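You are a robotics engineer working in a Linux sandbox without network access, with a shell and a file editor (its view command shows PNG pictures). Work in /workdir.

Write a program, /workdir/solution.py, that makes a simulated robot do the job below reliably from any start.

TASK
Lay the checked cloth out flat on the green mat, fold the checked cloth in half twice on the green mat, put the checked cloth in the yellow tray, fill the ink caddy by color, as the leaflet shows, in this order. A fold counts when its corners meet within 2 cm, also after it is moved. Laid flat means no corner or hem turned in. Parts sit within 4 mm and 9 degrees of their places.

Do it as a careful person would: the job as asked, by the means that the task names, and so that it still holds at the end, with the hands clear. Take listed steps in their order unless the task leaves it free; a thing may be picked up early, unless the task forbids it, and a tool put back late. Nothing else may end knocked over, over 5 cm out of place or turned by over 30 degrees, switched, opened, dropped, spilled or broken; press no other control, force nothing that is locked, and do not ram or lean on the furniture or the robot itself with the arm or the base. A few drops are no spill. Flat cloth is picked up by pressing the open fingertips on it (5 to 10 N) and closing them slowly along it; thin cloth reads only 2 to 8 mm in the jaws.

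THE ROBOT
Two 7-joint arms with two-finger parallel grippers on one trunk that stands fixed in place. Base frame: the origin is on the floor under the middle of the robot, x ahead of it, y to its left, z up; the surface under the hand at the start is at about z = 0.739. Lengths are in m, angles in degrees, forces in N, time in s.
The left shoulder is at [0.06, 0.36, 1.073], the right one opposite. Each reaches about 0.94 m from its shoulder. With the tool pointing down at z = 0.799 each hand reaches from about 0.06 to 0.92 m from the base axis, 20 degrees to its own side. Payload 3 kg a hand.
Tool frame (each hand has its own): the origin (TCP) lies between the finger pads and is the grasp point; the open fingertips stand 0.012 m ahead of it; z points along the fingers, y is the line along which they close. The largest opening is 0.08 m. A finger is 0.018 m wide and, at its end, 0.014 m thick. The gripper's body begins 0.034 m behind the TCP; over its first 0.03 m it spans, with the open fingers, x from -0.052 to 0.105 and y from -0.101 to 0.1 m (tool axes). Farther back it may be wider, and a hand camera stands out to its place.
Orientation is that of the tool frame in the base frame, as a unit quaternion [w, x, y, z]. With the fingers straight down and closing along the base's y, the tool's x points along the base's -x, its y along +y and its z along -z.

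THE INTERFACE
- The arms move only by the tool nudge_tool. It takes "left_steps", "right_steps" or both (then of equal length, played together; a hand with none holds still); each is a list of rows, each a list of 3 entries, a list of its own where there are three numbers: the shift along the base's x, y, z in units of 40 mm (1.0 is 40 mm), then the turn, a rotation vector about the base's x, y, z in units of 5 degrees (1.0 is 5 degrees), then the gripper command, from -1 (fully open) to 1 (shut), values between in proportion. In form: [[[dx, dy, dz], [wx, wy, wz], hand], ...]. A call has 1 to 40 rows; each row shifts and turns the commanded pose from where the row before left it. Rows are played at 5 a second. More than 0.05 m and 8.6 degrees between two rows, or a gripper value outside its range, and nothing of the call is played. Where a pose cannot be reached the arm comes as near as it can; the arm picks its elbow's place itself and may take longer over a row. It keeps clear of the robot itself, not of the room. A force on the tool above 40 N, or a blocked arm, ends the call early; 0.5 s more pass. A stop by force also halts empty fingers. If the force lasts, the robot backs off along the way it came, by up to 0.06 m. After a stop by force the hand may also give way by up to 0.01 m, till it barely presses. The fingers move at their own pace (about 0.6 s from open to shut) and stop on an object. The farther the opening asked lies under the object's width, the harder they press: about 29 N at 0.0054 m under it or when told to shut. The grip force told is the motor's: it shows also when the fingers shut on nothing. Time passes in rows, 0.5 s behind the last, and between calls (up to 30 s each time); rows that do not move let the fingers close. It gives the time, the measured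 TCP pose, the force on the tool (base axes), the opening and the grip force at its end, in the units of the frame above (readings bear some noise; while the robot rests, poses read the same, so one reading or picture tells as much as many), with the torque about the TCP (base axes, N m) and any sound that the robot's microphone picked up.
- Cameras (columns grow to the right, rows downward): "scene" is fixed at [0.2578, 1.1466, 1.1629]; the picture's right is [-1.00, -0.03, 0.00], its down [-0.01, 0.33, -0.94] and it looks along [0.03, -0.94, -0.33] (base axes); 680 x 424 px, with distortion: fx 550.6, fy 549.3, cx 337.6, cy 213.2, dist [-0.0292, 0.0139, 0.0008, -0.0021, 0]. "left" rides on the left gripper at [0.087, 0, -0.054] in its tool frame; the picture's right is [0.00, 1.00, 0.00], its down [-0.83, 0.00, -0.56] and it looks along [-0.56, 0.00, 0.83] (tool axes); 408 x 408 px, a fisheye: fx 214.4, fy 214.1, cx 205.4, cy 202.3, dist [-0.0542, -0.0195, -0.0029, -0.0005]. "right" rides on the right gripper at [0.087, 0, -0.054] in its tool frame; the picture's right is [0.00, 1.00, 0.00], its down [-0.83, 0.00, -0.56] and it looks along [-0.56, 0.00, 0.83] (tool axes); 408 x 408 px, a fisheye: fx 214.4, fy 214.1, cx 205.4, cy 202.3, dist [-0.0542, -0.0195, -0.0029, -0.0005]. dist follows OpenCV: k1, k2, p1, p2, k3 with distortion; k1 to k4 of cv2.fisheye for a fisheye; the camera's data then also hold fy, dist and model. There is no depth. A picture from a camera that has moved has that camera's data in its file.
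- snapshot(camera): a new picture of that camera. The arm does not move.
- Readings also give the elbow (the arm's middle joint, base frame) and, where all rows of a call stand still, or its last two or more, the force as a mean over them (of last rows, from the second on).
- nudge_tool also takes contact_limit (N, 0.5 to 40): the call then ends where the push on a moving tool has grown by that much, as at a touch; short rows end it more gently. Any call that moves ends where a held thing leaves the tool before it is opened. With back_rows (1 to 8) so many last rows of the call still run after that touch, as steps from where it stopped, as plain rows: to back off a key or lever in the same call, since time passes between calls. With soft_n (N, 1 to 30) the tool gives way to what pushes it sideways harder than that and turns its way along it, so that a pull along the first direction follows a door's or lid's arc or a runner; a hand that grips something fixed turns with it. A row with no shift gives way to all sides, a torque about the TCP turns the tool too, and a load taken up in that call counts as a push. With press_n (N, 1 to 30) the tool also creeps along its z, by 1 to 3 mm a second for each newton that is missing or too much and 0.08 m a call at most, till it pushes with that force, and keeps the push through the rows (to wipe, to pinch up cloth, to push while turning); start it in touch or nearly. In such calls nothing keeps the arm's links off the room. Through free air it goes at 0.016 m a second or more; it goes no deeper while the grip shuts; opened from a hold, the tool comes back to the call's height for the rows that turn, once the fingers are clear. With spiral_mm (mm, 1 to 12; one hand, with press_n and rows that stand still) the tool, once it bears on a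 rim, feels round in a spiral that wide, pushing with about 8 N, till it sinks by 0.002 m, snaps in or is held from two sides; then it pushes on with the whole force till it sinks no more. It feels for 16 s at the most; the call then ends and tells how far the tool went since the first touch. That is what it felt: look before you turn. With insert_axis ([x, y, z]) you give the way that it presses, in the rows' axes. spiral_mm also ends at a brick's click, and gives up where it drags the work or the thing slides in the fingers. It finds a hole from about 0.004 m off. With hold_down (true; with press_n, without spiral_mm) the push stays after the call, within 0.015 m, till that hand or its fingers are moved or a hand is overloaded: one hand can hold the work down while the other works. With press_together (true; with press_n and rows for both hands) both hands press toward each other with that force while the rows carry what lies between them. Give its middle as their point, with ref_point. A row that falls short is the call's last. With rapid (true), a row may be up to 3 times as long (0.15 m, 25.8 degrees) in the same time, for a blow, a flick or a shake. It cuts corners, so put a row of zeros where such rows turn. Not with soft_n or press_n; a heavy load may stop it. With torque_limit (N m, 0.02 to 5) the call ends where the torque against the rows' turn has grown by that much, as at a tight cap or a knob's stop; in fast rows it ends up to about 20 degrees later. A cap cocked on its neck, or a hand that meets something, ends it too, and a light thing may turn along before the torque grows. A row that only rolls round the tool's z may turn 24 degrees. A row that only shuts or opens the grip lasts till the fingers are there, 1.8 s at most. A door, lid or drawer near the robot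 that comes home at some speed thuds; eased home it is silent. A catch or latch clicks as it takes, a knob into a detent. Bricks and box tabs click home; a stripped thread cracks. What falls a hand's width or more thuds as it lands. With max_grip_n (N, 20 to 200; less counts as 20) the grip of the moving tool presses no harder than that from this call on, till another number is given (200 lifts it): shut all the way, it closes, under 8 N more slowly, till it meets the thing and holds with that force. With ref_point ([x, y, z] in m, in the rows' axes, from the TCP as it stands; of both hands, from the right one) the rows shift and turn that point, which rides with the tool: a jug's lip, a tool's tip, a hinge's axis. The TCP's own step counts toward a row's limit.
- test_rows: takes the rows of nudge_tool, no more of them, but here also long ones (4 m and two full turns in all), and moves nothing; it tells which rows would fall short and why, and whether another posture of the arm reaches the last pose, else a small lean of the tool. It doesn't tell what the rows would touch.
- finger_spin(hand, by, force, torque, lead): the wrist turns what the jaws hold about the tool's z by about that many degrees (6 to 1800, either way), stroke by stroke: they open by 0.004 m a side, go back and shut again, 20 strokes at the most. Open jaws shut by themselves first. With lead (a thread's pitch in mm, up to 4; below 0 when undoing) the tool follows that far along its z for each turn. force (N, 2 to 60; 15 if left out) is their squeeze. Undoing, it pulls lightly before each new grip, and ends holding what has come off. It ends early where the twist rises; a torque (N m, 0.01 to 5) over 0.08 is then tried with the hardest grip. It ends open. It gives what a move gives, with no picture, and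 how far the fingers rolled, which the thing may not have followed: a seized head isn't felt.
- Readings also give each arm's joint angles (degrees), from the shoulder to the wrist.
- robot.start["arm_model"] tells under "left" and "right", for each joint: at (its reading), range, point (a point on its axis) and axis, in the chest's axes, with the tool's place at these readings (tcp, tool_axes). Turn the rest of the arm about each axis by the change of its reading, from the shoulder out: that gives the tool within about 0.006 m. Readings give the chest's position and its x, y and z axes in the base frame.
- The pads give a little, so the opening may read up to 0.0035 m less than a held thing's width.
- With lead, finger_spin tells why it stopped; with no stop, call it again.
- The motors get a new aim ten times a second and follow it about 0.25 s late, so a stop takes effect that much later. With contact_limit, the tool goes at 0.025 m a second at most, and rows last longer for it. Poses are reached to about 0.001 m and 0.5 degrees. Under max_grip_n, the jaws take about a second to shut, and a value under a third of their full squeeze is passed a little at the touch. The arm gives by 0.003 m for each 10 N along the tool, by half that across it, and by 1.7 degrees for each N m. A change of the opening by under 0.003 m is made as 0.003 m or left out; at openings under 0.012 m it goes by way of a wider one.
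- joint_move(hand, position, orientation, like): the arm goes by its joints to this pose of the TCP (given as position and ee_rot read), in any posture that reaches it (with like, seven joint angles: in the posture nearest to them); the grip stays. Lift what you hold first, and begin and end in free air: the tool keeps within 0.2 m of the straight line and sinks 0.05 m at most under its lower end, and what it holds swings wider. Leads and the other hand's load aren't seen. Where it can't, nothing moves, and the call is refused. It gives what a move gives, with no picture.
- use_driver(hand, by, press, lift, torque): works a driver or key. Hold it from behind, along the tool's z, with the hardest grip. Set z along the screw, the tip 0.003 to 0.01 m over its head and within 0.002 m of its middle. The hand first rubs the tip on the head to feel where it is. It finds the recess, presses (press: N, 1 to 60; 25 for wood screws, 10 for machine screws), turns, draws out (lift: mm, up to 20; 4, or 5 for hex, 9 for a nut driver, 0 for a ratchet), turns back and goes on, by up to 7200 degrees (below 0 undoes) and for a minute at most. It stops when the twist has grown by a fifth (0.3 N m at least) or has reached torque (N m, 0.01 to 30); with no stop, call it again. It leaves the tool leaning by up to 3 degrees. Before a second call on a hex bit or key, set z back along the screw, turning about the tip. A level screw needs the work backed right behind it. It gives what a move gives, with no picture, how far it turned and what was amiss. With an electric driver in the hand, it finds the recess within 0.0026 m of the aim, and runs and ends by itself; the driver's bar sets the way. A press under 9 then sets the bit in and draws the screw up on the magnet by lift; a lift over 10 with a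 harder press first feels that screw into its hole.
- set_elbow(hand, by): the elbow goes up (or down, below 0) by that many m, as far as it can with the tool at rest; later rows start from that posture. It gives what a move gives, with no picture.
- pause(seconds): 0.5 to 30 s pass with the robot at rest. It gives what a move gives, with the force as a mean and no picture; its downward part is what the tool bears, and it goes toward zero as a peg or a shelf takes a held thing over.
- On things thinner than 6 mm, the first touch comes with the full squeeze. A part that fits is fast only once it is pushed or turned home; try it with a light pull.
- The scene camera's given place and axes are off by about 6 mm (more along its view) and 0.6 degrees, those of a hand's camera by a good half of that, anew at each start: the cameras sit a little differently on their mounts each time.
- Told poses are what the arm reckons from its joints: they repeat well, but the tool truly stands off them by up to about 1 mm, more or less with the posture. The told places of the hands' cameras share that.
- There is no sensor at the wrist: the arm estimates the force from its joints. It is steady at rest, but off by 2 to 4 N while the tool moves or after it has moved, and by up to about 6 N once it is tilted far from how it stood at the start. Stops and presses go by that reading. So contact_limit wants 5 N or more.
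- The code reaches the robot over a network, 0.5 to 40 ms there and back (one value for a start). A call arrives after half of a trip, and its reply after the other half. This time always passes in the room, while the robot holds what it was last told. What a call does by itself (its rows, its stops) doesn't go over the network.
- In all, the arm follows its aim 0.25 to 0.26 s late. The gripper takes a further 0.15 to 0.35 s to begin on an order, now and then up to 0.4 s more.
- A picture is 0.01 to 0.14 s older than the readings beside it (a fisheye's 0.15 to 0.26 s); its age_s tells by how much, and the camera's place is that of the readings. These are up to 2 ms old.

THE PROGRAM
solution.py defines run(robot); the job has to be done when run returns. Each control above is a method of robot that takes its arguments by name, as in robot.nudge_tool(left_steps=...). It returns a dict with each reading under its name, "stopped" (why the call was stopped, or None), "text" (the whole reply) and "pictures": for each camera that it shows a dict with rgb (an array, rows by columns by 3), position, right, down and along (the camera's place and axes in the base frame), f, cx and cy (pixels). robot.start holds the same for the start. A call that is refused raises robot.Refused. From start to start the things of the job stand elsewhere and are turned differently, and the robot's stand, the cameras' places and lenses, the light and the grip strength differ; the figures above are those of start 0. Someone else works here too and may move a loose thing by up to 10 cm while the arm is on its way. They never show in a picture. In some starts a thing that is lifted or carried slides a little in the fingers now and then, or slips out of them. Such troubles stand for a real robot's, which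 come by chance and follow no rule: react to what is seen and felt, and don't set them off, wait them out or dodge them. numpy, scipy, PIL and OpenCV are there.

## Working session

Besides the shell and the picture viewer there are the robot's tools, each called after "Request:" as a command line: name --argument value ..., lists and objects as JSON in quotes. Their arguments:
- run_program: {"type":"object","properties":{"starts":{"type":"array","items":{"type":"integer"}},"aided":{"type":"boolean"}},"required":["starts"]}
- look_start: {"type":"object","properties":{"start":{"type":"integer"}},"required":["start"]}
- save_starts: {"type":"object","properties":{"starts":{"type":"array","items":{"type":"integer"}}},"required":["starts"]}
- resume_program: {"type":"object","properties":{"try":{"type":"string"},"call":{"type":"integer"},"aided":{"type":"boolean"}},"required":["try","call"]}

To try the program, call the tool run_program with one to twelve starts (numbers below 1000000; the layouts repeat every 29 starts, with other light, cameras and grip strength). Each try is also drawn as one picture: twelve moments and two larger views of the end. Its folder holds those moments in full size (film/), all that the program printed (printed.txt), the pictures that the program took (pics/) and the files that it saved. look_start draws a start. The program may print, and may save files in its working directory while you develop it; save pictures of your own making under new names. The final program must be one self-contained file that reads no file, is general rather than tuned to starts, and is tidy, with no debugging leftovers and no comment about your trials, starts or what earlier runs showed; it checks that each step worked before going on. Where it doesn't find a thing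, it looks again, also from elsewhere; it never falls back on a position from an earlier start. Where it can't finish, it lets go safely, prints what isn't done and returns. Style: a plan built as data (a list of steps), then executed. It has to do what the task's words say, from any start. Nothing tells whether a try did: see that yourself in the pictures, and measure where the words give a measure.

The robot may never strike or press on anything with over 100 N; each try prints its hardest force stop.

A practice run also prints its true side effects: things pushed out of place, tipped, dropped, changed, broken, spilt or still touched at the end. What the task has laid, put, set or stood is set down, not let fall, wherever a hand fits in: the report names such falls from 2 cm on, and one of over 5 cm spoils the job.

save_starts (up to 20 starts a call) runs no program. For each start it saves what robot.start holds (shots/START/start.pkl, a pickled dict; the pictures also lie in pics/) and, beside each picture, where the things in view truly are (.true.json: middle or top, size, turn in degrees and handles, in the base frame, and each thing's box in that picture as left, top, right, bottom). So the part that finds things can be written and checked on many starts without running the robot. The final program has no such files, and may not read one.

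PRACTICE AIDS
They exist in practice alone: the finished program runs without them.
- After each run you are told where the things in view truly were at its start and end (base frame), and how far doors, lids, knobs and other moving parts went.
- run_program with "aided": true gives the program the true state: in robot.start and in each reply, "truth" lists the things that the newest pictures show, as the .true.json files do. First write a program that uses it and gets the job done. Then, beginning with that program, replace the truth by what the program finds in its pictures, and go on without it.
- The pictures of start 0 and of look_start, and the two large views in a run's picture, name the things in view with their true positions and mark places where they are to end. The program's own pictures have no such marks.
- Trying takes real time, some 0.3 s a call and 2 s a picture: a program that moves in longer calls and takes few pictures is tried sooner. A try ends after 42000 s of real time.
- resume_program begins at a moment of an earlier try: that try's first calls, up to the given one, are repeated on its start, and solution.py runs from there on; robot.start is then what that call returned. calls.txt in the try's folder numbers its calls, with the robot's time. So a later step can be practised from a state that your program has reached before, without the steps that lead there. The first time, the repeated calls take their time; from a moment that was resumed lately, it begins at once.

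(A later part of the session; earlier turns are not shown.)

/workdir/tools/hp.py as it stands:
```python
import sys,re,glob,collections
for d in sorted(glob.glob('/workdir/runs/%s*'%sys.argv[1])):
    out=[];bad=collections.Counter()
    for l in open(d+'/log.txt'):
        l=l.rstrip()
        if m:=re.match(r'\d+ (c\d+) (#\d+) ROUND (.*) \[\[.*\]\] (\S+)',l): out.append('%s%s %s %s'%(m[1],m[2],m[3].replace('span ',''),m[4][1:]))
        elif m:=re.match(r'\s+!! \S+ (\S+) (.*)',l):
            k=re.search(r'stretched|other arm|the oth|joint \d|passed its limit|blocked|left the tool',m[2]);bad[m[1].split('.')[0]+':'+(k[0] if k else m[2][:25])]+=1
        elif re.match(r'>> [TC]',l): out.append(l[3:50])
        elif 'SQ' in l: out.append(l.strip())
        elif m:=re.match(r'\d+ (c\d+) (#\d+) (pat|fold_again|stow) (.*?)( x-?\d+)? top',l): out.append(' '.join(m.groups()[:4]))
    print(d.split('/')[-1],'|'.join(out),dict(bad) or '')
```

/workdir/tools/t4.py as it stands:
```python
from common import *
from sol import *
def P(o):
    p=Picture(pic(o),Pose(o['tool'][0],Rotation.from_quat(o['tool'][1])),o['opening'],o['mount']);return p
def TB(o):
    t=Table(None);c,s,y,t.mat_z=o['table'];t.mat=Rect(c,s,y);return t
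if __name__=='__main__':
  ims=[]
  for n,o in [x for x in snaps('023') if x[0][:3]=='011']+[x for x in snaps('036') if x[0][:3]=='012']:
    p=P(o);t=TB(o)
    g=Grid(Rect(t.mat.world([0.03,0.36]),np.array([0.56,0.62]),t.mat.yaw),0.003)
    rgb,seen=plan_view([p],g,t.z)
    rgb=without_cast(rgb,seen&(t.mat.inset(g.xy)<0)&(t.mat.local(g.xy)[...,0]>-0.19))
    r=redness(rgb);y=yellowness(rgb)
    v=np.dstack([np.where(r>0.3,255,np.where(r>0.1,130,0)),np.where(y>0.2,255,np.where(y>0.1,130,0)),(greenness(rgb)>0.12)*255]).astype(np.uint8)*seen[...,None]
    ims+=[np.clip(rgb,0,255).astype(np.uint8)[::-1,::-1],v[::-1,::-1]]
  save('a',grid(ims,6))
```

Request:
run_program --starts '[4,15,20,33,44,49,62,73,78,91,102,107]' --aided true

```text
start 4: the program ran to its end; ended at 1134 s after 493 calls; force stops 0; side effects: none; picture: runs/159_start4/film.png
truly, at the start (base frame, m): checked cloth middle [0.459, 0.283, 0.761], its own corners [[0.43, 0.4, 0.743], [0.415, 0.201, 0.745], [0.528, 0.315, 0.743], [0.445, 0.331, 0.752]], 25% lying open; green mat top [0.61, -0.038, 0.744], turned -83.0 degrees; yellow tray top [0.729, 0.317, 0.746], turned -102.0 degrees; pink ink cube middle [0.5, -0.355, 0.753], turned -6.0 degrees; pink dauber middle [0.592, -0.385, 0.768], turned -74.0 degrees; pink ink refill middle [0.61, -0.32, 0.772], turned -174.0 degrees; yellow ink cube middle [0.474, -0.425, 0.753], turned 15.0 degrees; yellow dauber middle [0.569, -0.329, 0.768], turned -80.0 degrees; yellow ink refill middle [0.499, -0.478, 0.772], turned 162.0 degrees; blue ink cube middle [0.558, -0.269, 0.753], turned 104.0 degrees; blue dauber middle [0.641, -0.384, 0.768], turned 95.0 degrees; blue ink refill middle [0.518, -0.402, 0.772], turned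 6.0 degrees; oak ink caddy middle [0.744, -0.349, 0.753], turned -83.0 degrees; yellow tray middle [0.729, 0.317, 0.756], turned -102.0 degrees; folded blue baby t-shirt middle [0.537, 0.552, 0.771]; folded blue baby t-shirt middle [0.532, 0.546, 0.752]
truly, at the end (base frame, m): checked cloth middle [0.639, -0.014, 0.752], its own corners [[0.701, 0.15, 0.757], [0.512, 0.114, 0.753], [0.531, -0.173, 0.745], [0.737, -0.109, 0.746]], 65% lying open; green mat top [0.61, -0.038, 0.744], turned -83.0 degrees; yellow tray top [0.729, 0.317, 0.746], turned -102.0 degrees; pink ink cube middle [0.5, -0.355, 0.753], turned -6.0 degrees; pink dauber middle [0.592, -0.385, 0.768], turned -74.0 degrees; pink ink refill middle [0.61, -0.32, 0.772], turned -174.0 degrees; yellow ink cube middle [0.474, -0.425, 0.753], turned 15.0 degrees; yellow dauber middle [0.569, -0.329, 0.768], turned -80.0 degrees; yellow ink refill middle [0.499, -0.478, 0.772], turned 162.0 degrees; blue ink cube middle [0.558, -0.269, 0.753], turned 104.0 degrees; blue dauber middle [0.641, -0.384, 0.768], turned 95.0 degrees; blue ink refill middle [0.518, -0.402, 0.772], turned 6.0 degrees; folded blue baby t-shirt middle [0.537, 0.552, 0.771]; folded blue baby t-shirt middle [0.532, 0.546, 0.752]; yellow tray middle [0.729, 0.317, 0.756], turned -102.0 degrees

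start 15: the program ran to its end; ended at 777 s after 318 calls; force stops 0; side effects: none; picture: runs/159_start15/film.png
truly, at the start (base frame, m): checked cloth middle [0.547, 0.201, 0.765], its own corners [[0.527, 0.331, 0.75], [0.519, 0.13, 0.749], [0.642, 0.208, 0.747], [0.578, 0.262, 0.747]], 26% lying open; green mat top [0.688, -0.1, 0.749], turned -86.0 degrees; yellow tray top [0.824, 0.239, 0.751], turned -95.0 degrees; pink ink cube middle [0.557, -0.442, 0.757], turned 174.0 degrees; pink dauber middle [0.677, -0.5, 0.773], turned -111.0 degrees; pink ink refill middle [0.663, -0.362, 0.777], turned -86.0 degrees; yellow ink cube middle [0.575, -0.513, 0.757], turned -66.0 degrees; yellow dauber middle [0.609, -0.378, 0.773], turned -64.0 degrees; yellow ink refill middle [0.675, -0.407, 0.777], turned -60.0 degrees; blue ink cube middle [0.546, -0.364, 0.757], turned -92.0 degrees; blue dauber middle [0.627, -0.434, 0.773], turned -62.0 degrees; blue ink refill middle [0.638, -0.322, 0.777], turned -125.0 degrees; yellow tray middle [0.824, 0.239, 0.761], turned -95.0 degrees
truly, at the end (base frame, m): checked cloth middle [0.758, -0.085, 0.769], its own corners [[0.794, -0.139, 0.773], [0.766, 0.074, 0.75], [0.661, -0.051, 0.762], [0.729, -0.128, 0.774]], 23% lying open; green mat top [0.688, -0.1, 0.749], turned -86.0 degrees; yellow tray top [0.824, 0.239, 0.751], turned -95.0 degrees; pink ink cube middle [0.557, -0.442, 0.757], turned 174.0 degrees; pink dauber middle [0.677, -0.5, 0.773], turned -111.0 degrees; pink ink refill middle [0.663, -0.362, 0.777], turned -86.0 degrees; yellow ink cube middle [0.575, -0.513, 0.757], turned -66.0 degrees; yellow dauber middle [0.609, -0.378, 0.773], turned -64.0 degrees; yellow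 ink refill middle [0.675, -0.407, 0.777], turned -60.0 degrees; blue ink cube middle [0.546, -0.364, 0.757], turned -92.0 degrees; blue dauber middle [0.627, -0.434, 0.773], turned -62.0 degrees; blue ink refill middle [0.638, -0.322, 0.777], turned -125.0 degrees; folded blue baby t-shirt middle [0.645, 0.493, 0.775]; folded blue baby t-shirt middle [0.64, 0.486, 0.756]

start 20: the program ran to its end; ended at 1284 s after 472 calls; force stops 0; side effects: none; picture: runs/159_start20/film.png
truly, at the start (base frame, m): checked cloth middle [0.365, -0.148, 0.772], its own corners [[0.359, -0.089, 0.749], [0.354, -0.134, 0.746], [0.391, -0.185, 0.747], [0.411, -0.096, 0.746]], 22% lying open; green mat top [0.472, -0.456, 0.747], turned -86.0 degrees; yellow tray top [0.594, -0.098, 0.749], turned -84.0 degrees; pink ink cube middle [0.314, -0.757, 0.756], turned 128.0 degrees; pink dauber middle [0.401, -0.723, 0.771], turned -113.0 degrees; pink ink refill middle [0.326, -0.813, 0.775], turned 95.0 degrees; yellow ink cube middle [0.376, -0.866, 0.756], turned -80.0 degrees; yellow dauber middle [0.467, -0.869, 0.771], turned 129.0 degrees; yellow ink refill middle [0.474, -0.804, 0.775], turned 166.0 degrees; blue ink cube middle [0.314, -0.697, 0.756], turned 89.0 degrees; blue dauber middle [0.461, -0.751, 0.771], turned -101.0 degrees; blue ink refill middle [0.33, -0.9, 0.775], turned 113.0 degrees; folded blue baby t-shirt middle [0.429, 0.137, 0.774]; folded blue baby t-shirt middle [0.424, 0.13, 0.755]; oak ink caddy middle [0.589, -0.774, 0.756], turned -86.0 degrees; ink caddy leaflet middle [0.809, -0.489, 0.878], turned -95.0 degrees
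truly, at the end (base frame, m): checked cloth middle [0.426, -0.433, 0.758], its own corners [[0.36, -0.363, 0.75], [0.441, -0.55, 0.752], [0.451, -0.406, 0.748], [0.43, -0.301, 0.748]], 31% lying open; green mat top [0.472, -0.456, 0.747], turned -86.0 degrees; yellow tray top [0.593, -0.096, 0.749], turned -84.0 degrees; pink ink cube middle [0.314, -0.757, 0.756], turned 128.0 degrees; pink dauber middle [0.401, -0.723, 0.771], turned -113.0 degrees; pink ink refill middle [0.326, -0.813, 0.775], turned 95.0 degrees; yellow ink cube middle [0.376, -0.866, 0.756], turned -80.0 degrees; yellow dauber middle [0.467, -0.869, 0.771], turned 129.0 degrees; yellow ink refill middle [0.474, -0.804, 0.775], turned 166.0 degrees; blue ink cube middle [0.314, -0.697, 0.756], turned 89.0 degrees; blue dauber middle [0.461, -0.751, 0.771], turned -101.0 degrees; blue ink refill middle [0.33, -0.9, 0.775], turned 113.0 degrees; folded blue baby t-shirt middle [0.429, 0.137, 0.774]; folded blue baby t-shirt middle [0.424, 0.13, 0.755]; oak ink caddy middle [0.589, -0.774, 0.756], turned -86.0 degrees

start 33: the program ran to its end; ended at 852 s after 342 calls; force stops 0; side effects: none; picture: runs/159_start33/film.png
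truly, at the start (base frame, m): checked cloth middle [0.459, 0.283, 0.761], its own corners [[0.43, 0.4, 0.743], [0.415, 0.201, 0.745], [0.528, 0.315, 0.743], [0.445, 0.331, 0.752]], 25% lying open; green mat top [0.61, -0.038, 0.744], turned -83.0 degrees; yellow tray top [0.729, 0.317, 0.746], turned -102.0 degrees; pink ink cube middle [0.5, -0.355, 0.753], turned -6.0 degrees; pink dauber middle [0.592, -0.385, 0.768], turned -74.0 degrees; pink ink refill middle [0.61, -0.32, 0.772], turned -174.0 degrees; yellow ink cube middle [0.474, -0.425, 0.753], turned 15.0 degrees; yellow dauber middle [0.569, -0.329, 0.768], turned -80.0 degrees; yellow ink refill middle [0.499, -0.478, 0.772], turned 162.0 degrees; blue ink cube middle [0.558, -0.269, 0.753], turned 104.0 degrees; blue dauber middle [0.641, -0.384, 0.768], turned 95.0 degrees; blue ink refill middle [0.518, -0.402, 0.772], turned 6.0 degrees; oak ink caddy middle [0.744, -0.349, 0.753], turned -83.0 degrees; yellow tray middle [0.729, 0.317, 0.756], turned -102.0 degrees; ink caddy leaflet middle [0.929, -0.032, 0.875], turned -89.0 degrees
truly, at the end (base frame, m): checked cloth middle [0.667, 0.009, 0.751], its own corners [[0.589, 0.183, 0.748], [0.627, 0.1, 0.752], [0.72, -0.107, 0.754], [0.571, -0.106, 0.754]], 48% lying open; green mat top [0.61, -0.038, 0.744], turned -83.0 degrees; yellow tray top [0.729, 0.317, 0.746], turned -102.0 degrees; pink ink cube middle [0.5, -0.355, 0.753], turned -6.0 degrees; pink dauber middle [0.592, -0.385, 0.768], turned -74.0 degrees; pink ink refill middle [0.61, -0.32, 0.772], turned -174.0 degrees; yellow ink cube middle [0.474, -0.425, 0.753], turned 15.0 degrees; yellow dauber middle [0.569, -0.329, 0.768], turned -80.0 degrees; yellow ink refill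 middle [0.499, -0.478, 0.772], turned 162.0 degrees; blue ink cube middle [0.558, -0.269, 0.753], turned 104.0 degrees; blue dauber middle [0.641, -0.384, 0.768], turned 95.0 degrees; blue ink refill middle [0.518, -0.402, 0.772], turned 6.0 degrees; folded blue baby t-shirt middle [0.537, 0.552, 0.771]; folded blue baby t-shirt middle [0.532, 0.546, 0.752]; yellow tray middle [0.729, 0.317, 0.756], turned -102.0 degrees

start 44: the program ran to its end; ended at 1052 s after 468 calls; force stops 0; side effects: none; picture: runs/159_start44/film.png
truly, at the start (base frame, m): checked cloth middle [0.547, 0.201, 0.765], its own corners [[0.527, 0.331, 0.75], [0.519, 0.13, 0.749], [0.642, 0.207, 0.747], [0.578, 0.262, 0.747]], 26% lying open; green mat top [0.688, -0.1, 0.749], turned -86.0 degrees; yellow tray top [0.824, 0.239, 0.751], turned -95.0 degrees; pink ink cube middle [0.557, -0.442, 0.757], turned 174.0 degrees; pink dauber middle [0.677, -0.501, 0.773], turned -111.0 degrees; pink ink refill middle [0.663, -0.362, 0.777], turned -86.0 degrees; yellow ink cube middle [0.575, -0.513, 0.757], turned -66.0 degrees; yellow dauber middle [0.609, -0.378, 0.773], turned -64.0 degrees; yellow ink refill middle [0.675, -0.407, 0.777], turned -60.0 degrees; blue ink cube middle [0.546, -0.364, 0.757], turned -92.0 degrees; blue dauber middle [0.627, -0.434, 0.773], turned -62.0 degrees; blue ink refill middle [0.638, -0.322, 0.777], turned -125.0 degrees; yellow tray middle [0.824, 0.239, 0.761], turned -95.0 degrees; folded blue baby t-shirt middle [0.645, 0.493, 0.775]; folded blue baby t-shirt middle [0.64, 0.486, 0.756]; oak ink caddy middle [0.806, -0.418, 0.758], turned -86.0 degrees
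truly, at the end (base frame, m): checked cloth middle [0.627, -0.077, 0.752], its own corners [[0.718, -0.225, 0.755], [0.692, 0.071, 0.75], [0.691, 0.065, 0.749], [0.693, -0.198, 0.751]], 49% lying open; green mat top [0.688, -0.1, 0.749], turned -86.0 degrees; yellow tray top [0.824, 0.239, 0.751], turned -95.0 degrees; pink ink cube middle [0.557, -0.442, 0.757], turned 174.0 degrees; pink dauber middle [0.677, -0.501, 0.773], turned -111.0 degrees; pink ink refill middle [0.663, -0.362, 0.777], turned -86.0 degrees; yellow ink cube middle [0.575, -0.513, 0.757], turned -66.0 degrees; yellow dauber middle [0.609, -0.378, 0.773], turned -64.0 degrees; yellow ink refill middle [0.675, -0.407, 0.777], turned -60.0 degrees; blue ink cube middle [0.546, -0.364, 0.757], turned -92.0 degrees; blue dauber middle [0.627, -0.434, 0.773], turned -62.0 degrees; blue ink refill middle [0.638, -0.322, 0.777], turned -125.0 degrees; folded blue baby t-shirt middle [0.645, 0.493, 0.775]; folded blue baby t-shirt middle [0.64, 0.486, 0.756]

start 49: the program ran to its end; ended at 1635 s after 626 calls; force stops 0; side effects: none; picture: runs/159_start49/film.png
truly, at the start (base frame, m): checked cloth middle [0.365, -0.148, 0.772], its own corners [[0.359, -0.089, 0.749], [0.354, -0.134, 0.746], [0.391, -0.185, 0.747], [0.411, -0.096, 0.746]], 22% lying open; green mat top [0.472, -0.456, 0.747], turned -86.0 degrees; yellow tray top [0.594, -0.097, 0.749], turned -84.0 degrees; pink ink cube middle [0.315, -0.757, 0.756], turned 128.0 degrees; pink dauber middle [0.401, -0.723, 0.771], turned -113.0 degrees; pink ink refill middle [0.326, -0.813, 0.775], turned 95.0 degrees; yellow ink cube middle [0.376, -0.866, 0.756], turned -80.0 degrees; yellow dauber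 middle [0.467, -0.869, 0.771], turned 129.0 degrees; yellow ink refill middle [0.474, -0.804, 0.775], turned 166.0 degrees; blue ink cube middle [0.314, -0.697, 0.756], turned 89.0 degrees; blue dauber middle [0.461, -0.751, 0.771], turned -101.0 degrees; blue ink refill middle [0.33, -0.9, 0.775], turned 113.0 degrees; yellow tray middle [0.594, -0.097, 0.759], turned -84.0 degrees; folded blue baby t-shirt middle [0.429, 0.137, 0.774]; folded blue baby t-shirt middle [0.424, 0.13, 0.755]
truly, at the end (base frame, m): checked cloth middle [0.507, -0.438, 0.756], its own corners [[0.459, -0.486, 0.751], [0.571, -0.489, 0.776], [0.515, -0.29, 0.761], [0.383, -0.366, 0.761]], 53% lying open; green mat top [0.472, -0.456, 0.747], turned -86.0 degrees; yellow tray top [0.594, -0.097, 0.749], turned -84.0 degrees; pink ink cube middle [0.315, -0.757, 0.756], turned 128.0 degrees; pink dauber middle [0.401, -0.723, 0.771], turned -113.0 degrees; pink ink refill middle [0.326, -0.813, 0.775], turned 95.0 degrees; yellow ink cube middle [0.376, -0.866, 0.756], turned -80.0 degrees; yellow dauber middle [0.467, -0.869, 0.771], turned 129.0 degrees; yellow ink refill middle [0.474, -0.804, 0.775], turned 166.0 degrees; blue ink cube middle [0.314, -0.697, 0.756], turned 89.0 degrees; blue dauber middle [0.461, -0.751, 0.771], turned -101.0 degrees; blue ink refill middle [0.33, -0.9, 0.775], turned 113.0 degrees; folded blue baby t-shirt middle [0.429, 0.137, 0.774]; folded blue baby t-shirt middle [0.424, 0.13, 0.755]; oak ink caddy middle [0.59, -0.774, 0.756], turned -86.0 degrees

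start 62: the program ran to its end; ended at 1123 s after 423 calls; force stops 0; side effects: none; picture: runs/159_start62/film.png
truly, at the start (base frame, m): checked cloth middle [0.459, 0.283, 0.761], its own corners [[0.43, 0.4, 0.743], [0.415, 0.201, 0.745], [0.528, 0.315, 0.743], [0.445, 0.331, 0.752]], 25% lying open; green mat top [0.61, -0.038, 0.744], turned -83.0 degrees; yellow tray top [0.729, 0.317, 0.746], turned -102.0 degrees; pink ink cube middle [0.5, -0.355, 0.753], turned -6.0 degrees; pink dauber middle [0.592, -0.385, 0.768], turned -74.0 degrees; pink ink refill middle [0.61, -0.32, 0.772], turned -174.0 degrees; yellow ink cube middle [0.474, -0.425, 0.753], turned 15.0 degrees; yellow dauber middle [0.569, -0.329, 0.768], turned -80.0 degrees; yellow ink refill middle [0.499, -0.478, 0.772], turned 162.0 degrees; blue ink cube middle [0.558, -0.269, 0.753], turned 104.0 degrees; blue dauber middle [0.641, -0.384, 0.768], turned 95.0 degrees; blue ink refill middle [0.518, -0.402, 0.772], turned 6.0 degrees; oak ink caddy middle [0.744, -0.349, 0.753], turned -83.0 degrees; yellow tray middle [0.729, 0.317, 0.756], turned -102.0 degrees
truly, at the end (base frame, m): checked cloth middle [0.632, -0.09, 0.761], its own corners [[0.612, -0.17, 0.745], [0.606, -0.143, 0.747], [0.654, -0.092, 0.746], [0.621, -0.075, 0.754]], 21% lying open; green mat top [0.61, -0.038, 0.744], turned -83.0 degrees; yellow tray top [0.729, 0.317, 0.746], turned -102.0 degrees; pink ink cube middle [0.5, -0.355, 0.753], turned -6.0 degrees; pink dauber middle [0.592, -0.385, 0.768], turned -74.0 degrees; pink ink refill middle [0.61, -0.32, 0.772], turned -174.0 degrees; yellow ink cube middle [0.474, -0.425, 0.753], turned 15.0 degrees; yellow dauber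 middle [0.569, -0.329, 0.768], turned -80.0 degrees; yellow ink refill middle [0.499, -0.478, 0.772], turned 162.0 degrees; blue ink cube middle [0.558, -0.269, 0.753], turned 104.0 degrees; blue dauber middle [0.641, -0.384, 0.768], turned 95.0 degrees; blue ink refill middle [0.518, -0.402, 0.772], turned 6.0 degrees; folded blue baby t-shirt middle [0.537, 0.552, 0.771]; folded blue baby t-shirt middle [0.532, 0.546, 0.752]; yellow tray middle [0.729, 0.317, 0.756], turned -102.0 degrees

start 73: the program ran to its end; ended at 766 s after 428 calls; force stops 1, the hardest at 40 N; side effects: none; picture: runs/159_start73/film.png
truly, at the start (base frame, m): checked cloth middle [0.547, 0.201, 0.765], its own corners [[0.527, 0.331, 0.75], [0.519, 0.13, 0.749], [0.642, 0.207, 0.747], [0.578, 0.262, 0.747]], 26% lying open; green mat top [0.688, -0.1, 0.749], turned -86.0 degrees; yellow tray top [0.824, 0.239, 0.751], turned -95.0 degrees; pink ink cube middle [0.557, -0.442, 0.757], turned 174.0 degrees; pink dauber middle [0.677, -0.501, 0.773], turned -111.0 degrees; pink ink refill middle [0.663, -0.362, 0.777], turned -86.0 degrees; yellow ink cube middle [0.575, -0.513, 0.757], turned -66.0 degrees; yellow dauber middle [0.609, -0.378, 0.773], turned -64.0 degrees; yellow ink refill middle [0.675, -0.407, 0.777], turned -60.0 degrees; blue ink cube middle [0.546, -0.364, 0.757], turned -92.0 degrees; blue dauber middle [0.627, -0.434, 0.773], turned -62.0 degrees; blue ink refill middle [0.638, -0.322, 0.777], turned -125.0 degrees; oak ink caddy middle [0.806, -0.418, 0.758], turned -86.0 degrees; yellow tray middle [0.824, 0.239, 0.761], turned -95.0 degrees
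truly, at the end (base frame, m): checked cloth middle [0.823, 0.245, 0.76], its own corners [[0.749, 0.188, 0.771], [0.767, 0.198, 0.751], [0.753, 0.183, 0.772], [0.815, 0.216, 0.76]], 25% lying open; green mat top [0.688, -0.1, 0.749], turned -86.0 degrees; yellow tray top [0.824, 0.239, 0.751], turned -95.0 degrees; pink ink cube middle [0.557, -0.442, 0.757], turned 174.0 degrees; pink dauber middle [0.677, -0.501, 0.773], turned -111.0 degrees; pink ink refill middle [0.663, -0.362, 0.777], turned -86.0 degrees; yellow ink cube middle [0.575, -0.513, 0.757], turned -66.0 degrees; yellow dauber middle [0.609, -0.378, 0.773], turned -64.0 degrees; yellow ink refill middle [0.675, -0.407, 0.777], turned -60.0 degrees; blue ink cube middle [0.546, -0.364, 0.757], turned -92.0 degrees; blue dauber middle [0.627, -0.434, 0.773], turned -62.0 degrees; blue ink refill middle [0.638, -0.322, 0.777], turned -125.0 degrees; folded blue baby t-shirt middle [0.645, 0.493, 0.775]; folded blue baby t-shirt middle [0.64, 0.486, 0.756]

start 78: the program ran to its end; ended at 1442 s after 599 calls; force stops 0; side effects: none; picture: runs/159_start78/film.png
truly, at the start (base frame, m): checked cloth middle [0.365, -0.148, 0.772], its own corners [[0.359, -0.089, 0.749], [0.354, -0.134, 0.746], [0.391, -0.185, 0.747], [0.411, -0.096, 0.746]], 22% lying open; green mat top [0.472, -0.456, 0.747], turned -86.0 degrees; yellow tray top [0.594, -0.097, 0.749], turned -84.0 degrees; pink ink cube middle [0.315, -0.757, 0.756], turned 128.0 degrees; pink dauber middle [0.401, -0.723, 0.771], turned -113.0 degrees; pink ink refill middle [0.326, -0.813, 0.775], turned 95.0 degrees; yellow ink cube middle [0.376, -0.866, 0.756], turned -80.0 degrees; yellow dauber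 middle [0.467, -0.869, 0.771], turned 129.0 degrees; yellow ink refill middle [0.474, -0.804, 0.775], turned 166.0 degrees; blue ink cube middle [0.314, -0.697, 0.756], turned 89.0 degrees; blue dauber middle [0.461, -0.751, 0.771], turned -101.0 degrees; blue ink refill middle [0.33, -0.9, 0.775], turned 113.0 degrees; yellow tray middle [0.594, -0.097, 0.759], turned -84.0 degrees; folded blue baby t-shirt middle [0.429, 0.137, 0.774]; folded blue baby t-shirt middle [0.424, 0.13, 0.755]
truly, at the end (base frame, m): checked cloth middle [0.478, -0.446, 0.761], its own corners [[0.465, -0.343, 0.753], [0.446, -0.544, 0.759], [0.406, -0.45, 0.752], [0.448, -0.341, 0.758]], 30% lying open; green mat top [0.472, -0.456, 0.747], turned -86.0 degrees; yellow tray top [0.594, -0.097, 0.749], turned -84.0 degrees; pink ink cube middle [0.315, -0.757, 0.756], turned 128.0 degrees; pink dauber middle [0.401, -0.723, 0.771], turned -113.0 degrees; pink ink refill middle [0.326, -0.813, 0.775], turned 95.0 degrees; yellow ink cube middle [0.376, -0.866, 0.756], turned -80.0 degrees; yellow dauber middle [0.467, -0.869, 0.771], turned 129.0 degrees; yellow ink refill middle [0.474, -0.804, 0.775], turned 166.0 degrees; blue ink cube middle [0.314, -0.697, 0.756], turned 89.0 degrees; blue dauber middle [0.461, -0.751, 0.771], turned -101.0 degrees; blue ink refill middle [0.33, -0.9, 0.775], turned 113.0 degrees; folded blue baby t-shirt middle [0.429, 0.137, 0.774]; folded blue baby t-shirt middle [0.424, 0.13, 0.755]; oak ink caddy middle [0.59, -0.774, 0.756], turned -86.0 degrees

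start 91: the program ran to its end; ended at 1296 s after 490 calls; force stops 0; side effects: none; picture: runs/159_start91/film.png
truly, at the start (base frame, m): checked cloth middle [0.459, 0.283, 0.761], its own corners [[0.43, 0.4, 0.743], [0.415, 0.201, 0.745], [0.528, 0.315, 0.743], [0.445, 0.331, 0.752]], 25% lying open; green mat top [0.61, -0.038, 0.744], turned -83.0 degrees; yellow tray top [0.729, 0.317, 0.746], turned -102.0 degrees; pink ink cube middle [0.5, -0.355, 0.753], turned -6.0 degrees; pink dauber middle [0.592, -0.385, 0.768], turned -74.0 degrees; pink ink refill middle [0.61, -0.32, 0.772], turned -174.0 degrees; yellow ink cube middle [0.474, -0.425, 0.753], turned 15.0 degrees; yellow dauber middle [0.569, -0.329, 0.768], turned -80.0 degrees; yellow ink refill middle [0.499, -0.478, 0.772], turned 162.0 degrees; blue ink cube middle [0.558, -0.269, 0.753], turned 104.0 degrees; blue dauber middle [0.641, -0.384, 0.768], turned 95.0 degrees; blue ink refill middle [0.518, -0.402, 0.772], turned 6.0 degrees; oak ink caddy middle [0.744, -0.349, 0.753], turned -83.0 degrees; yellow tray middle [0.729, 0.317, 0.756], turned -102.0 degrees
truly, at the end (base frame, m): checked cloth middle [0.702, 0.006, 0.767], its own corners [[0.612, -0.024, 0.762], [0.734, -0.087, 0.746], [0.706, 0.141, 0.763], [0.72, 0.05, 0.748]], 22% lying open; green mat top [0.61, -0.038, 0.744], turned -83.0 degrees; yellow tray top [0.729, 0.317, 0.746], turned -102.0 degrees; pink ink cube middle [0.5, -0.355, 0.753], turned -6.0 degrees; pink dauber middle [0.592, -0.385, 0.768], turned -74.0 degrees; pink ink refill middle [0.61, -0.32, 0.772], turned -174.0 degrees; yellow ink cube middle [0.474, -0.425, 0.753], turned 15.0 degrees; yellow dauber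 middle [0.569, -0.329, 0.768], turned -80.0 degrees; yellow ink refill middle [0.499, -0.478, 0.772], turned 162.0 degrees; blue ink cube middle [0.558, -0.269, 0.753], turned 104.0 degrees; blue dauber middle [0.641, -0.384, 0.768], turned 95.0 degrees; blue ink refill middle [0.518, -0.402, 0.772], turned 6.0 degrees; folded blue baby t-shirt middle [0.537, 0.552, 0.771]; folded blue baby t-shirt middle [0.532, 0.546, 0.752]; yellow tray middle [0.729, 0.317, 0.756], turned -102.0 degrees

start 102: the program ran to its end; ended at 1206 s after 554 calls; force stops 3, the hardest at 55 N; side effects: none; picture: runs/159_start102/film.png
truly, at the start (base frame, m): checked cloth middle [0.547, 0.201, 0.765], its own corners [[0.527, 0.331, 0.75], [0.519, 0.13, 0.749], [0.642, 0.208, 0.747], [0.578, 0.262, 0.747]], 26% lying open; green mat top [0.688, -0.1, 0.749], turned -86.0 degrees; yellow tray top [0.824, 0.239, 0.751], turned -95.0 degrees; pink ink cube middle [0.557, -0.442, 0.757], turned 174.0 degrees; pink dauber middle [0.677, -0.5, 0.773], turned -111.0 degrees; pink ink refill middle [0.663, -0.362, 0.777], turned -86.0 degrees; yellow ink cube middle [0.575, -0.513, 0.757], turned -66.0 degrees; yellow dauber middle [0.609, -0.378, 0.773], turned -64.0 degrees; yellow ink refill middle [0.675, -0.407, 0.777], turned -60.0 degrees; blue ink cube middle [0.546, -0.364, 0.757], turned -92.0 degrees; blue dauber middle [0.627, -0.434, 0.773], turned -62.0 degrees; blue ink refill middle [0.638, -0.322, 0.777], turned -125.0 degrees; yellow tray middle [0.824, 0.239, 0.761], turned -95.0 degrees; folded blue baby t-shirt middle [0.645, 0.493, 0.775]; folded blue baby t-shirt middle [0.64, 0.486, 0.756]
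truly, at the end (base frame, m): checked cloth middle [0.622, -0.08, 0.753], its own corners [[0.705, -0.22, 0.75], [0.707, -0.221, 0.753], [0.673, 0.066, 0.76], [0.666, 0.052, 0.749]], 49% lying open; green mat top [0.688, -0.1, 0.749], turned -86.0 degrees; yellow tray top [0.824, 0.239, 0.751], turned -95.0 degrees; pink ink cube middle [0.557, -0.442, 0.757], turned 174.0 degrees; pink dauber middle [0.677, -0.5, 0.773], turned -111.0 degrees; pink ink refill middle [0.663, -0.362, 0.777], turned -86.0 degrees; yellow ink cube middle [0.575, -0.513, 0.757], turned -66.0 degrees; yellow dauber middle [0.609, -0.378, 0.773], turned -64.0 degrees; yellow ink refill middle [0.675, -0.407, 0.777], turned -60.0 degrees; blue ink cube middle [0.546, -0.364, 0.757], turned -92.0 degrees; blue dauber middle [0.627, -0.434, 0.773], turned -62.0 degrees; blue ink refill middle [0.638, -0.322, 0.777], turned -125.0 degrees; folded blue baby t-shirt middle [0.645, 0.493, 0.775]; folded blue baby t-shirt middle [0.64, 0.486, 0.756]

start 107: the program ran to its end; ended at 1465 s after 552 calls; force stops 2, the hardest at 40 N; side effects: none; picture: runs/159_start107/film.png
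truly, at the start (base frame, m): checked cloth middle [0.365, -0.148, 0.772], its own corners [[0.359, -0.089, 0.749], [0.354, -0.134, 0.746], [0.391, -0.185, 0.747], [0.411, -0.096, 0.746]], 22% lying open; green mat top [0.472, -0.456, 0.747], turned -86.0 degrees; yellow tray top [0.594, -0.098, 0.749], turned -84.0 degrees; pink ink cube middle [0.314, -0.757, 0.756], turned 128.0 degrees; pink dauber middle [0.401, -0.723, 0.771], turned -113.0 degrees; pink ink refill middle [0.326, -0.813, 0.775], turned 95.0 degrees; yellow ink cube middle [0.376, -0.866, 0.756], turned -80.0 degrees; yellow dauber middle [0.467, -0.869, 0.771], turned 129.0 degrees; yellow ink refill middle [0.474, -0.804, 0.775], turned 166.0 degrees; blue ink cube middle [0.314, -0.697, 0.756], turned 89.0 degrees; blue dauber middle [0.461, -0.751, 0.771], turned -101.0 degrees; blue ink refill middle [0.33, -0.9, 0.775], turned 113.0 degrees; yellow tray middle [0.594, -0.098, 0.759], turned -84.0 degrees; folded blue baby t-shirt middle [0.429, 0.137, 0.774]; ink caddy leaflet middle [0.809, -0.489, 0.878], turned -95.0 degrees; folded blue baby t-shirt middle [0.424, 0.13, 0.755]
truly, at the end (base frame, m): checked cloth middle [0.482, -0.341, 0.763], its own corners [[0.543, -0.293, 0.757], [0.549, -0.268, 0.753], [0.416, -0.4, 0.769], [0.542, -0.488, 0.764]], 29% lying open; green mat top [0.472, -0.456, 0.747], turned -86.0 degrees; yellow tray top [0.594, -0.098, 0.749], turned -84.0 degrees; pink ink cube middle [0.314, -0.757, 0.756], turned 128.0 degrees; pink dauber middle [0.401, -0.723, 0.771], turned -113.0 degrees; pink ink refill middle [0.326, -0.813, 0.775], turned 95.0 degrees; yellow ink cube middle [0.376, -0.866, 0.756], turned -80.0 degrees; yellow dauber middle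 [0.467, -0.869, 0.771], turned 129.0 degrees; yellow ink refill middle [0.474, -0.804, 0.775], turned 166.0 degrees; blue ink cube middle [0.314, -0.697, 0.756], turned 89.0 degrees; blue dauber middle [0.461, -0.751, 0.771], turned -101.0 degrees; blue ink refill middle [0.33, -0.9, 0.775], turned 113.0 degrees; folded blue baby t-shirt middle [0.429, 0.137, 0.774]; folded blue baby t-shirt middle [0.424, 0.13, 0.755]; oak ink caddy middle [0.589, -0.774, 0.756], turned -86.0 degrees
```

```bash
cd /workdir && python3 tools/hp.py 159
```

```text
159_start102 c46#14 l3.8 -420 .35|c63#17 l3.8 r2.9 326 .43|c86#21 l2.3 r2.9 230 .57|c115#28 pt .46|c132#32 pt .46|c149#36 pt .47|Trouble: a hand met something on its way|c200#46 l2.5 r2.9 167 .55|c224#50 l2.1 r2.9 159 .54|c247#54 l2.1 r2.3 229 .51|c270#58 l2.1 r2.3 222 .28|c294#62 l2.1 r2.9 217 .28|c317#66 l2.9 r2.7 193 .5|c341#70 l2.9 r2.5 232 .32|Trouble: a hand cannot reach its goal|c388#78 l3.4 r2.1 354 .36|c411#82 l2.5 r2.1 220 .69|c440#89 pt .77|c457#93 pt .82|c474#97 pt .88|c491#101 pt .92|SQ sides [270, 288, 292, 274]|c544 #114 pat HALF [[-2,1,-2],[-8,-13,-11]] {'pull_taut:passed its limit': 1, 'travel:passed its limit': 1, 'travel:the oth': 3, 'fold_once:passed its limit': 1}
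159_start107 c45#14 l3.2 -420 .3|c52#16 l3.2 -420 .3|c70#19 l3.2 r2.6 181 .35|c93#23 l3.8 r2.6 194 .37|c115#27 l3.8 r3.2 175 .27|c139#31 l3.5 r3.2 188 .31|c161#35 l3.5 r2.6 277 .3|c184#39 l2.6 r2.6 258 .5|Trouble: the cloth does not open out|c236#48 l2.6 r2.6 263 .44|c261#52 l1.9 r2.6 260 .27|c284#56 l1.9 r2.9 249 .29|c307#60 l2.2 r2.9 221 .27|c330#64 l2.2 r4.8 218 .28|c355#68 l4.5 r3.8 199 .21|c368#71 l4.5 -420 .36|c384#74 l4.2 r1.9 199 .24|Trouble: the cloth does not open out|c442#84 l2.6 r3.8 247 .26|c466#88 l4.5 r3.5 207 .25|c489#92 l4.2 r2.9 241 .21|c513#96 l3.2 r2.9 206 .26|c536#100 l2.9 r2.6 211 .23|Trouble: a hand met something on its way {'take_tip:passed its limit': 1, 'land:passed its limit': 1}
159_start15 c46#14 l3.1 -420 .33|c62#17 l2.9 r3.1 354 .46|c85#21 l2.4 r3.1 215 .54|c108#25 l2.4 r2.2 241 .41|Trouble: a hand cannot reach its goal|c156#33 l3.3 r2.7 170 .4|c179#37 l2.3 r2.7 205 .29|c202#41 l2.3 r5.5 197 .24|c225#45 l2.5 r5.4 193 .27|c249#49 l2.5 r3.5 228 .24|Trouble: a hand cannot reach its goal|c297#58 l2.6 r4.4 245 .22|Trouble: a hand cannot reach its goal {'travel:the oth': 9}
159_start20 c45#14 l4.3 -420 .24|c62#17 l4.0 r4.0 202 .29|c85#21 l2.0 r4.0 243 .27|c108#25 l2.0 r2.3 334 .4|c134#29 l2.6 r2.3 203 .31|c147#32 l2.3 -420 .17|c154#34 l2.3 -420 .17|c161#36 l2.3 -420 .18|Trouble: the cloth does not open out|c191#42 l4.0 -420 .19|c207#45 l4.0 r3.3 179 .24|c231#49 l3.0 r3.3 260 .35|c253#53 l2.6 r2.6 247 .47|Trouble: a hand cannot reach its goal|c301#61 l3.0 r2.6 268 .53|c324#65 l2.6 r2.6 277 .27|c346#69 l2.6 r9.6 293 .36|c369#73 l2.3 r9.6 251 .25|c392#77 l2.3 r3.3 266 .21|c415#81 l3.0 r3.3 267 .19|c437#85 l3.3 r2.3 289 .21|c450#88 r2.3 -420 .3|Trouble: the cloth does not open out {'travel:the oth': 3}
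159_start33 c44#14 l4.4 -420 .26|c63#17 l4.4 r5.2 247 .24|c96#22 l6.7 r4.8 184 .18|c119#26 l6.7 r3.3 169 .3|c142#30 l3.0 r3.3 304 .35|c165#34 l3.0 r3.0 254 .26|c188#38 l3.0 r3.0 226 .42|c211#42 l3.0 r2.2 239 .42|Trouble: a hand cannot reach its goal|c250#49 l6.3 -420 .22|c267#52 l5.6 r4.1 205 .3|Trouble: a hand cannot reach its goal|c304#59 l2.6 -420 .23|c320#62 l2.6 r3.7 247 .49|Trouble: a hand cannot reach its goal {'travel:the oth': 9}
159_start4 c44#14 l4.1 -420 .37|c60#17 l4.1 r2.9 235 .31|c83#21 l1.9 r2.9 192 .55|c106#25 l1.9 r2.4 275 .34|c130#29 l2.9 r2.4 225 .5|c153#33 l2.9 r2.2 214 .55|Trouble: a hand cannot reach its goal|c202#41 l1.7 r1.9 214 .6|c225#45 l2.6 r1.9 254 .39|c247#49 l2.6 r1.9 231 .4|c270#53 l2.2 r1.9 210 .67|c299#60 pt .68|c316#64 pt .69|c333#68 pt .66|c350#72 pt .58|SQ sides [256, 148, 282, 216]|c425#85 l2.4 r3.1 238 .61|c448#89 l3.1 r3.1 367 .33|c471#93 l3.1 r2.2 223 .64|Trouble: a hand cannot reach its goal {'travel:the oth': 7}
159_start44 c45#14 l3.6 -420 .3|c62#17 l3.7 r3.1 292 .3|Trouble: a hand cannot reach its goal|c109#26 l3.2 r5.4 251 .2|c122#29 r5.3 -420 .21|c129#31 r5.3 -420 .22|c146#34 l4.3 r5.3 251 .23|c169#38 l4.1 r2.4 222 .58|c193#42 l2.0 r2.4 256 .41|c216#46 l2.0 r2.6 202 .34|c239#50 l3.2 r2.6 213 .32|Trouble: the cloth does not open out|c283#58 l3.7 -420 .19|c300#61 l3.6 r3.2 341 .34|c323#65 l2.4 r3.1 224 .69|c354#72 pt .76|c371#76 pt .82|c388#80 pt .94|c405#84 pt .94|SQ sides [295, 298, 296, 292]|c458 #97 pat HALF [[23,-29,4],[1,6,1]] {'travel:the oth': 3}
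159_start49 c44#14 l4.5 -420 .26|c62#17 l4.5 r3.0 212 .34|c85#21 l2.1 r3.0 248 .26|c108#25 l2.4 r3.0 225 .24|c132#29 l3.3 r3.0 216 .19|c154#33 l3.3 r3.3 238 .27|c179#37 l3.0 r3.0 225 .31|c201#41 l3.0 r3.0 241 .24|Trouble: the cloth does not open out|c254#51 l3.0 r3.6 271 .22|c267#54 r3.6 -420 .39|c284#57 l2.7 r3.6 273 .37|c306#61 l2.7 r2.4 203 .56|c330#65 l2.4 r2.4 358 .35|c353#69 l2.4 r2.4 198 .42|c377#73 l2.4 r2.1 364 .4|c399#77 l2.4 r2.4 218 .43|Trouble: the cloth does not open out|c454#86 l4.2 r3.0 174 .41|c477#90 l2.4 r3.0 246 .2|c499#94 l2.4 r3.6 214 .34|c512#97 r3.3 -420 .24|c528#100 l3.6 r3.3 205 .21|c550#104 l3.0 r4.5 256 .26|c574#108 l2.7 r4.5 263 .29|c597#112 l2.7 r2.7 217 .5|Trouble: the cloth does not open out 
159_start62 c45#14 l4.4 -420 .34|c63#17 l4.4 r3.0 275 .36|Trouble: a hand cannot reach its goal|c111#25 l3.4 r3.8 337 .37|c134#29 l2.2 r3.6 244 .34|c157#33 l2.4 r2.8 225 .47|c179#37 l2.8 r2.8 278 .35|c204#41 l2.8 r2.8 272 .37|c227#45 l2.2 r2.8 285 .24|c250#49 l2.2 r3.2 296 .28|c272#53 l2.8 r3.2 325 .24|Trouble: a hand cannot reach its goal|c327#62 l3.4 r2.8 285 .15|c351#66 l6.0 r2.8 229 .17|c375#70 l6.0 r3.2 233 .16|c399#74 l5.6 r3.2 210 .28|Trouble: row 1 steps farther than a row can; no {'travel:the oth': 9, 'lay:joint 1': 1}
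159_start73 c44#14 l3.9 -420 .4|c61#17 l3.7 r4.6 326 .38|c84#21 l2.3 r2.8 264 .69|c113#28 pt .62|c130#32 pt .59|c147#36 pt .72|c164#40 pt .71|SQ sides [286, 248, 278, 182]|c212#50 l2.8 r11.5 245 .75|c241#57 pt .83|c258#61 pt .91|c275#65 pt .94|c292#69 pt .96|SQ sides [291, 288, 286, 286]|c345 #82 pat HALF [[13,3,8],[15,1,10]]|c379 #91 fold_again ALL4 78 [[1,-1,6],[-31,58,7],[2,-12,7]]|c422 #101 stow ALL4 73 [[-13,-16,21],[46,22,9],[-17,-12,20]] {'pull_taut:passed its limit': 1}
159_start78 c42#14 l4.0 -420 .24|c60#17 l4.0 r3.1 204 .3|c83#21 l2.3 r2.9 283 .54|c106#25 l2.3 r3.1 240 .7|c135#32 pt .73|c154#36 pt .72|c172#40 pt .75|c189#44 pt .75|SQ sides [294, 232, 273, 226]|c238#54 l3.2 r3.4 240 .58|c261#58 l2.2 r3.2 262 .31|c274#61 l2.2 -420 .21|c281#63 l2.2 -420 .22|c297#66 l2.2 r3.1 249 .38|c323#70 l2.5 r3.1 154 .24|c347#74 l2.5 r3.6 150 .24|c370#78 l4.1 r3.6 228 .24|Trouble: the cloth does not open out|c424#88 l2.2 r9.5 271 .23|c448#92 l4.3 r9.4 273 .2|c471#96 l4.1 r2.7 258 .25|c494#100 l3.4 r2.5 251 .2|c517#104 l3.4 r3.4 243 .24|c540#108 l2.7 r3.4 218 .23|c563#112 l2.5 r3.1 237 .24|c576#115 r3.1 -420 .28|Trouble: the cloth does not open out 
159_start91 c44#14 l3.6 -420 .34|c61#17 l3.6 r2.6 249 .32|c83#21 l1.8 r2.6 265 .34|c106#25 l1.8 r2.3 369 .4|c128#29 l3.9 r2.3 211 .23|c151#33 l3.9 r2.6 198 .22|c173#37 l1.8 r2.6 359 .41|c196#41 l1.8 r3.4 214 .22|Trouble: the cloth does not open out|c255#51 l2.9 r3.1 311 .25|c277#55 l2.3 r3.1 250 .43|Trouble: a hand cannot reach its goal|c328#63 l2.1 r1.8 247 .36|c350#67 l2.3 r1.8 202 .22|c373#71 l2.3 r3.6 206 .24|c386#74 r3.6 -420 .22|c403#77 l4.7 r3.4 199 .22|c426#81 l4.7 r4.4 203 .2|c448#85 l4.4 r3.9 218 .17|c471#89 l4.4 r4.4 211 .18|Trouble: the cloth does not open out {'travel:the oth': 6}
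```

```bash
cd /workdir/tools && cat hq.py | head -50; ls ../runs/159_start4 | head -40; cat sn.py | head -40
```

```text
import sys
from t4 import *
ims=[]
for run,*ks in [a.split(',') for a in sys.argv[2:]]:
  for k in ks:
    f=glob.glob(f'/workdir/runs/{run}/snap{int(k):03d}*')[0];o=pickle.load(open(f,'rb'))
    p=P(o);t=TB(o);s=Sight(t,[p],0.006);w=max(s.rect.size.max()*1.25,0.28)
    g=Grid(Rect(s.rect.centre,np.array([w,w]),t.mat.yaw),w/380)
    rgb,seen=plan_view([p],g,t.mat_z+0.004);rgb=np.clip(rgb,0,255).astype(np.uint8)[::-1,::-1].copy()
    T={x['name']:x for x in o['truth']};C=np.array(T['checked cloth']['own_corners'])
    for i,q in enumerate(np.array(g.shape)-1-g.index(C)):
        cv2.circle(rgb,(int(q[1]),int(q[0])),3,(0,0,255),-1);cv2.putText(rgb,'%d'%i,(int(q[1])+4,int(q[0])),0,0.6,(0,0,255),2)
    ims.append(lab(cv2.resize(rgb,(380,380)),run[9:]+' #'+k))
save('a',grid(ims,int(sys.argv[1])))
calls.txt
film
film.png
log.txt
moves.txt
pics
printed.txt
snap001_l_survey.find_mat.pkl
snap002_r_survey.find_mat.pkl
snap003_l__sv.survey.pkl
snap004_l__sv.survey.pkl
snap005_l__sv.survey.pkl
snap006_l__sv.survey.pkl
snap007_r__sv.survey.pkl
snap008_r__sv.survey.pkl
snap009_r__sv.survey.pkl
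snap010_r__sv.survey.pkl
snap011_r_survey.find_edge.pkl
snap012_l_find.look.pkl
snap013_s_pinch.pkl
snap014_s_ROUND l4.1 span -420.pkl
snap015_r_bring_onto_mat.spread.pkl
snap016_s_pinch.pkl
snap017_s_ROUND l4.1 r2.9 span 235.pkl
snap018_s_unpleat.pkl
snap019_l_bring_onto_mat.spread.pkl
snap020_s_pinch.pkl
snap021_s_ROUND l1.9 r2.9 span 192.pkl
snap022_s_unpleat.pkl
snap023_r_bring_onto_mat.spread.pkl
snap024_s_pinch.pkl
snap025_s_ROUND l1.9 r2.4 span 275.pkl
snap026_s_unpleat.pkl
snap027_l_bring_onto_mat.spread.pkl
snap028_s_pinch.pkl
snap029_s_ROUND l2.9 r2.4 span 225.pkl
snap030_s_unpleat.pkl
snap031_r_bring_onto_mat.spread.pkl
snap032_s_pinch.pkl
snap033_s_ROUND l2.9 r2.2 span 214.pkl
import sys
from common import *
# usage: sn.py [-s size] [-c cols] run[,n,n-m..] ...
args=sys.argv[1:];size=300;cols=4
while args[0].startswith('-'):
    if args[0]=='-s': size=int(args[1])
    if args[0]=='-c': cols=int(args[1])
    args=args[2:]
ims=[]
for run in args:
  run,*sel=run.split(',')
  S=set()
  for s in sel:
    a,*b=s.split('-');S|=set(range(int(a),int(b[0] if b else a)+1))
  for n,o in snaps(run):
    if S and int(n.split('_')[0]) not in S: continue
    im=pic(o)['rgb']
    if im.shape[1]>500:
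        c=o.get('focus')
        if c is None: im=im[80:340,130:390]
        else:
            u,v=project(pic(o),c).astype(int);r=o.get('zoom',110);u=np.clip(u,r,680-r);v=np.clip(v,r,424-r);im=im[v-r:v+r,u-r:u+r]
    else: im=im[::-1,::-1]
    ims.append(lab(cv2.resize(im,(size,size),interpolation=cv2.INTER_AREA if im.shape[0]>size else cv2.INTER_CUBIC),n[:size//10]))
save('a',grid(ims,cols))
```

```bash
cd /workdir/tools && python3 hq.py 4 159_start4,12,15,19,23 159_start15,12,15,19,23 159_start20,12,15,19,23
```

```text
(no output)
```

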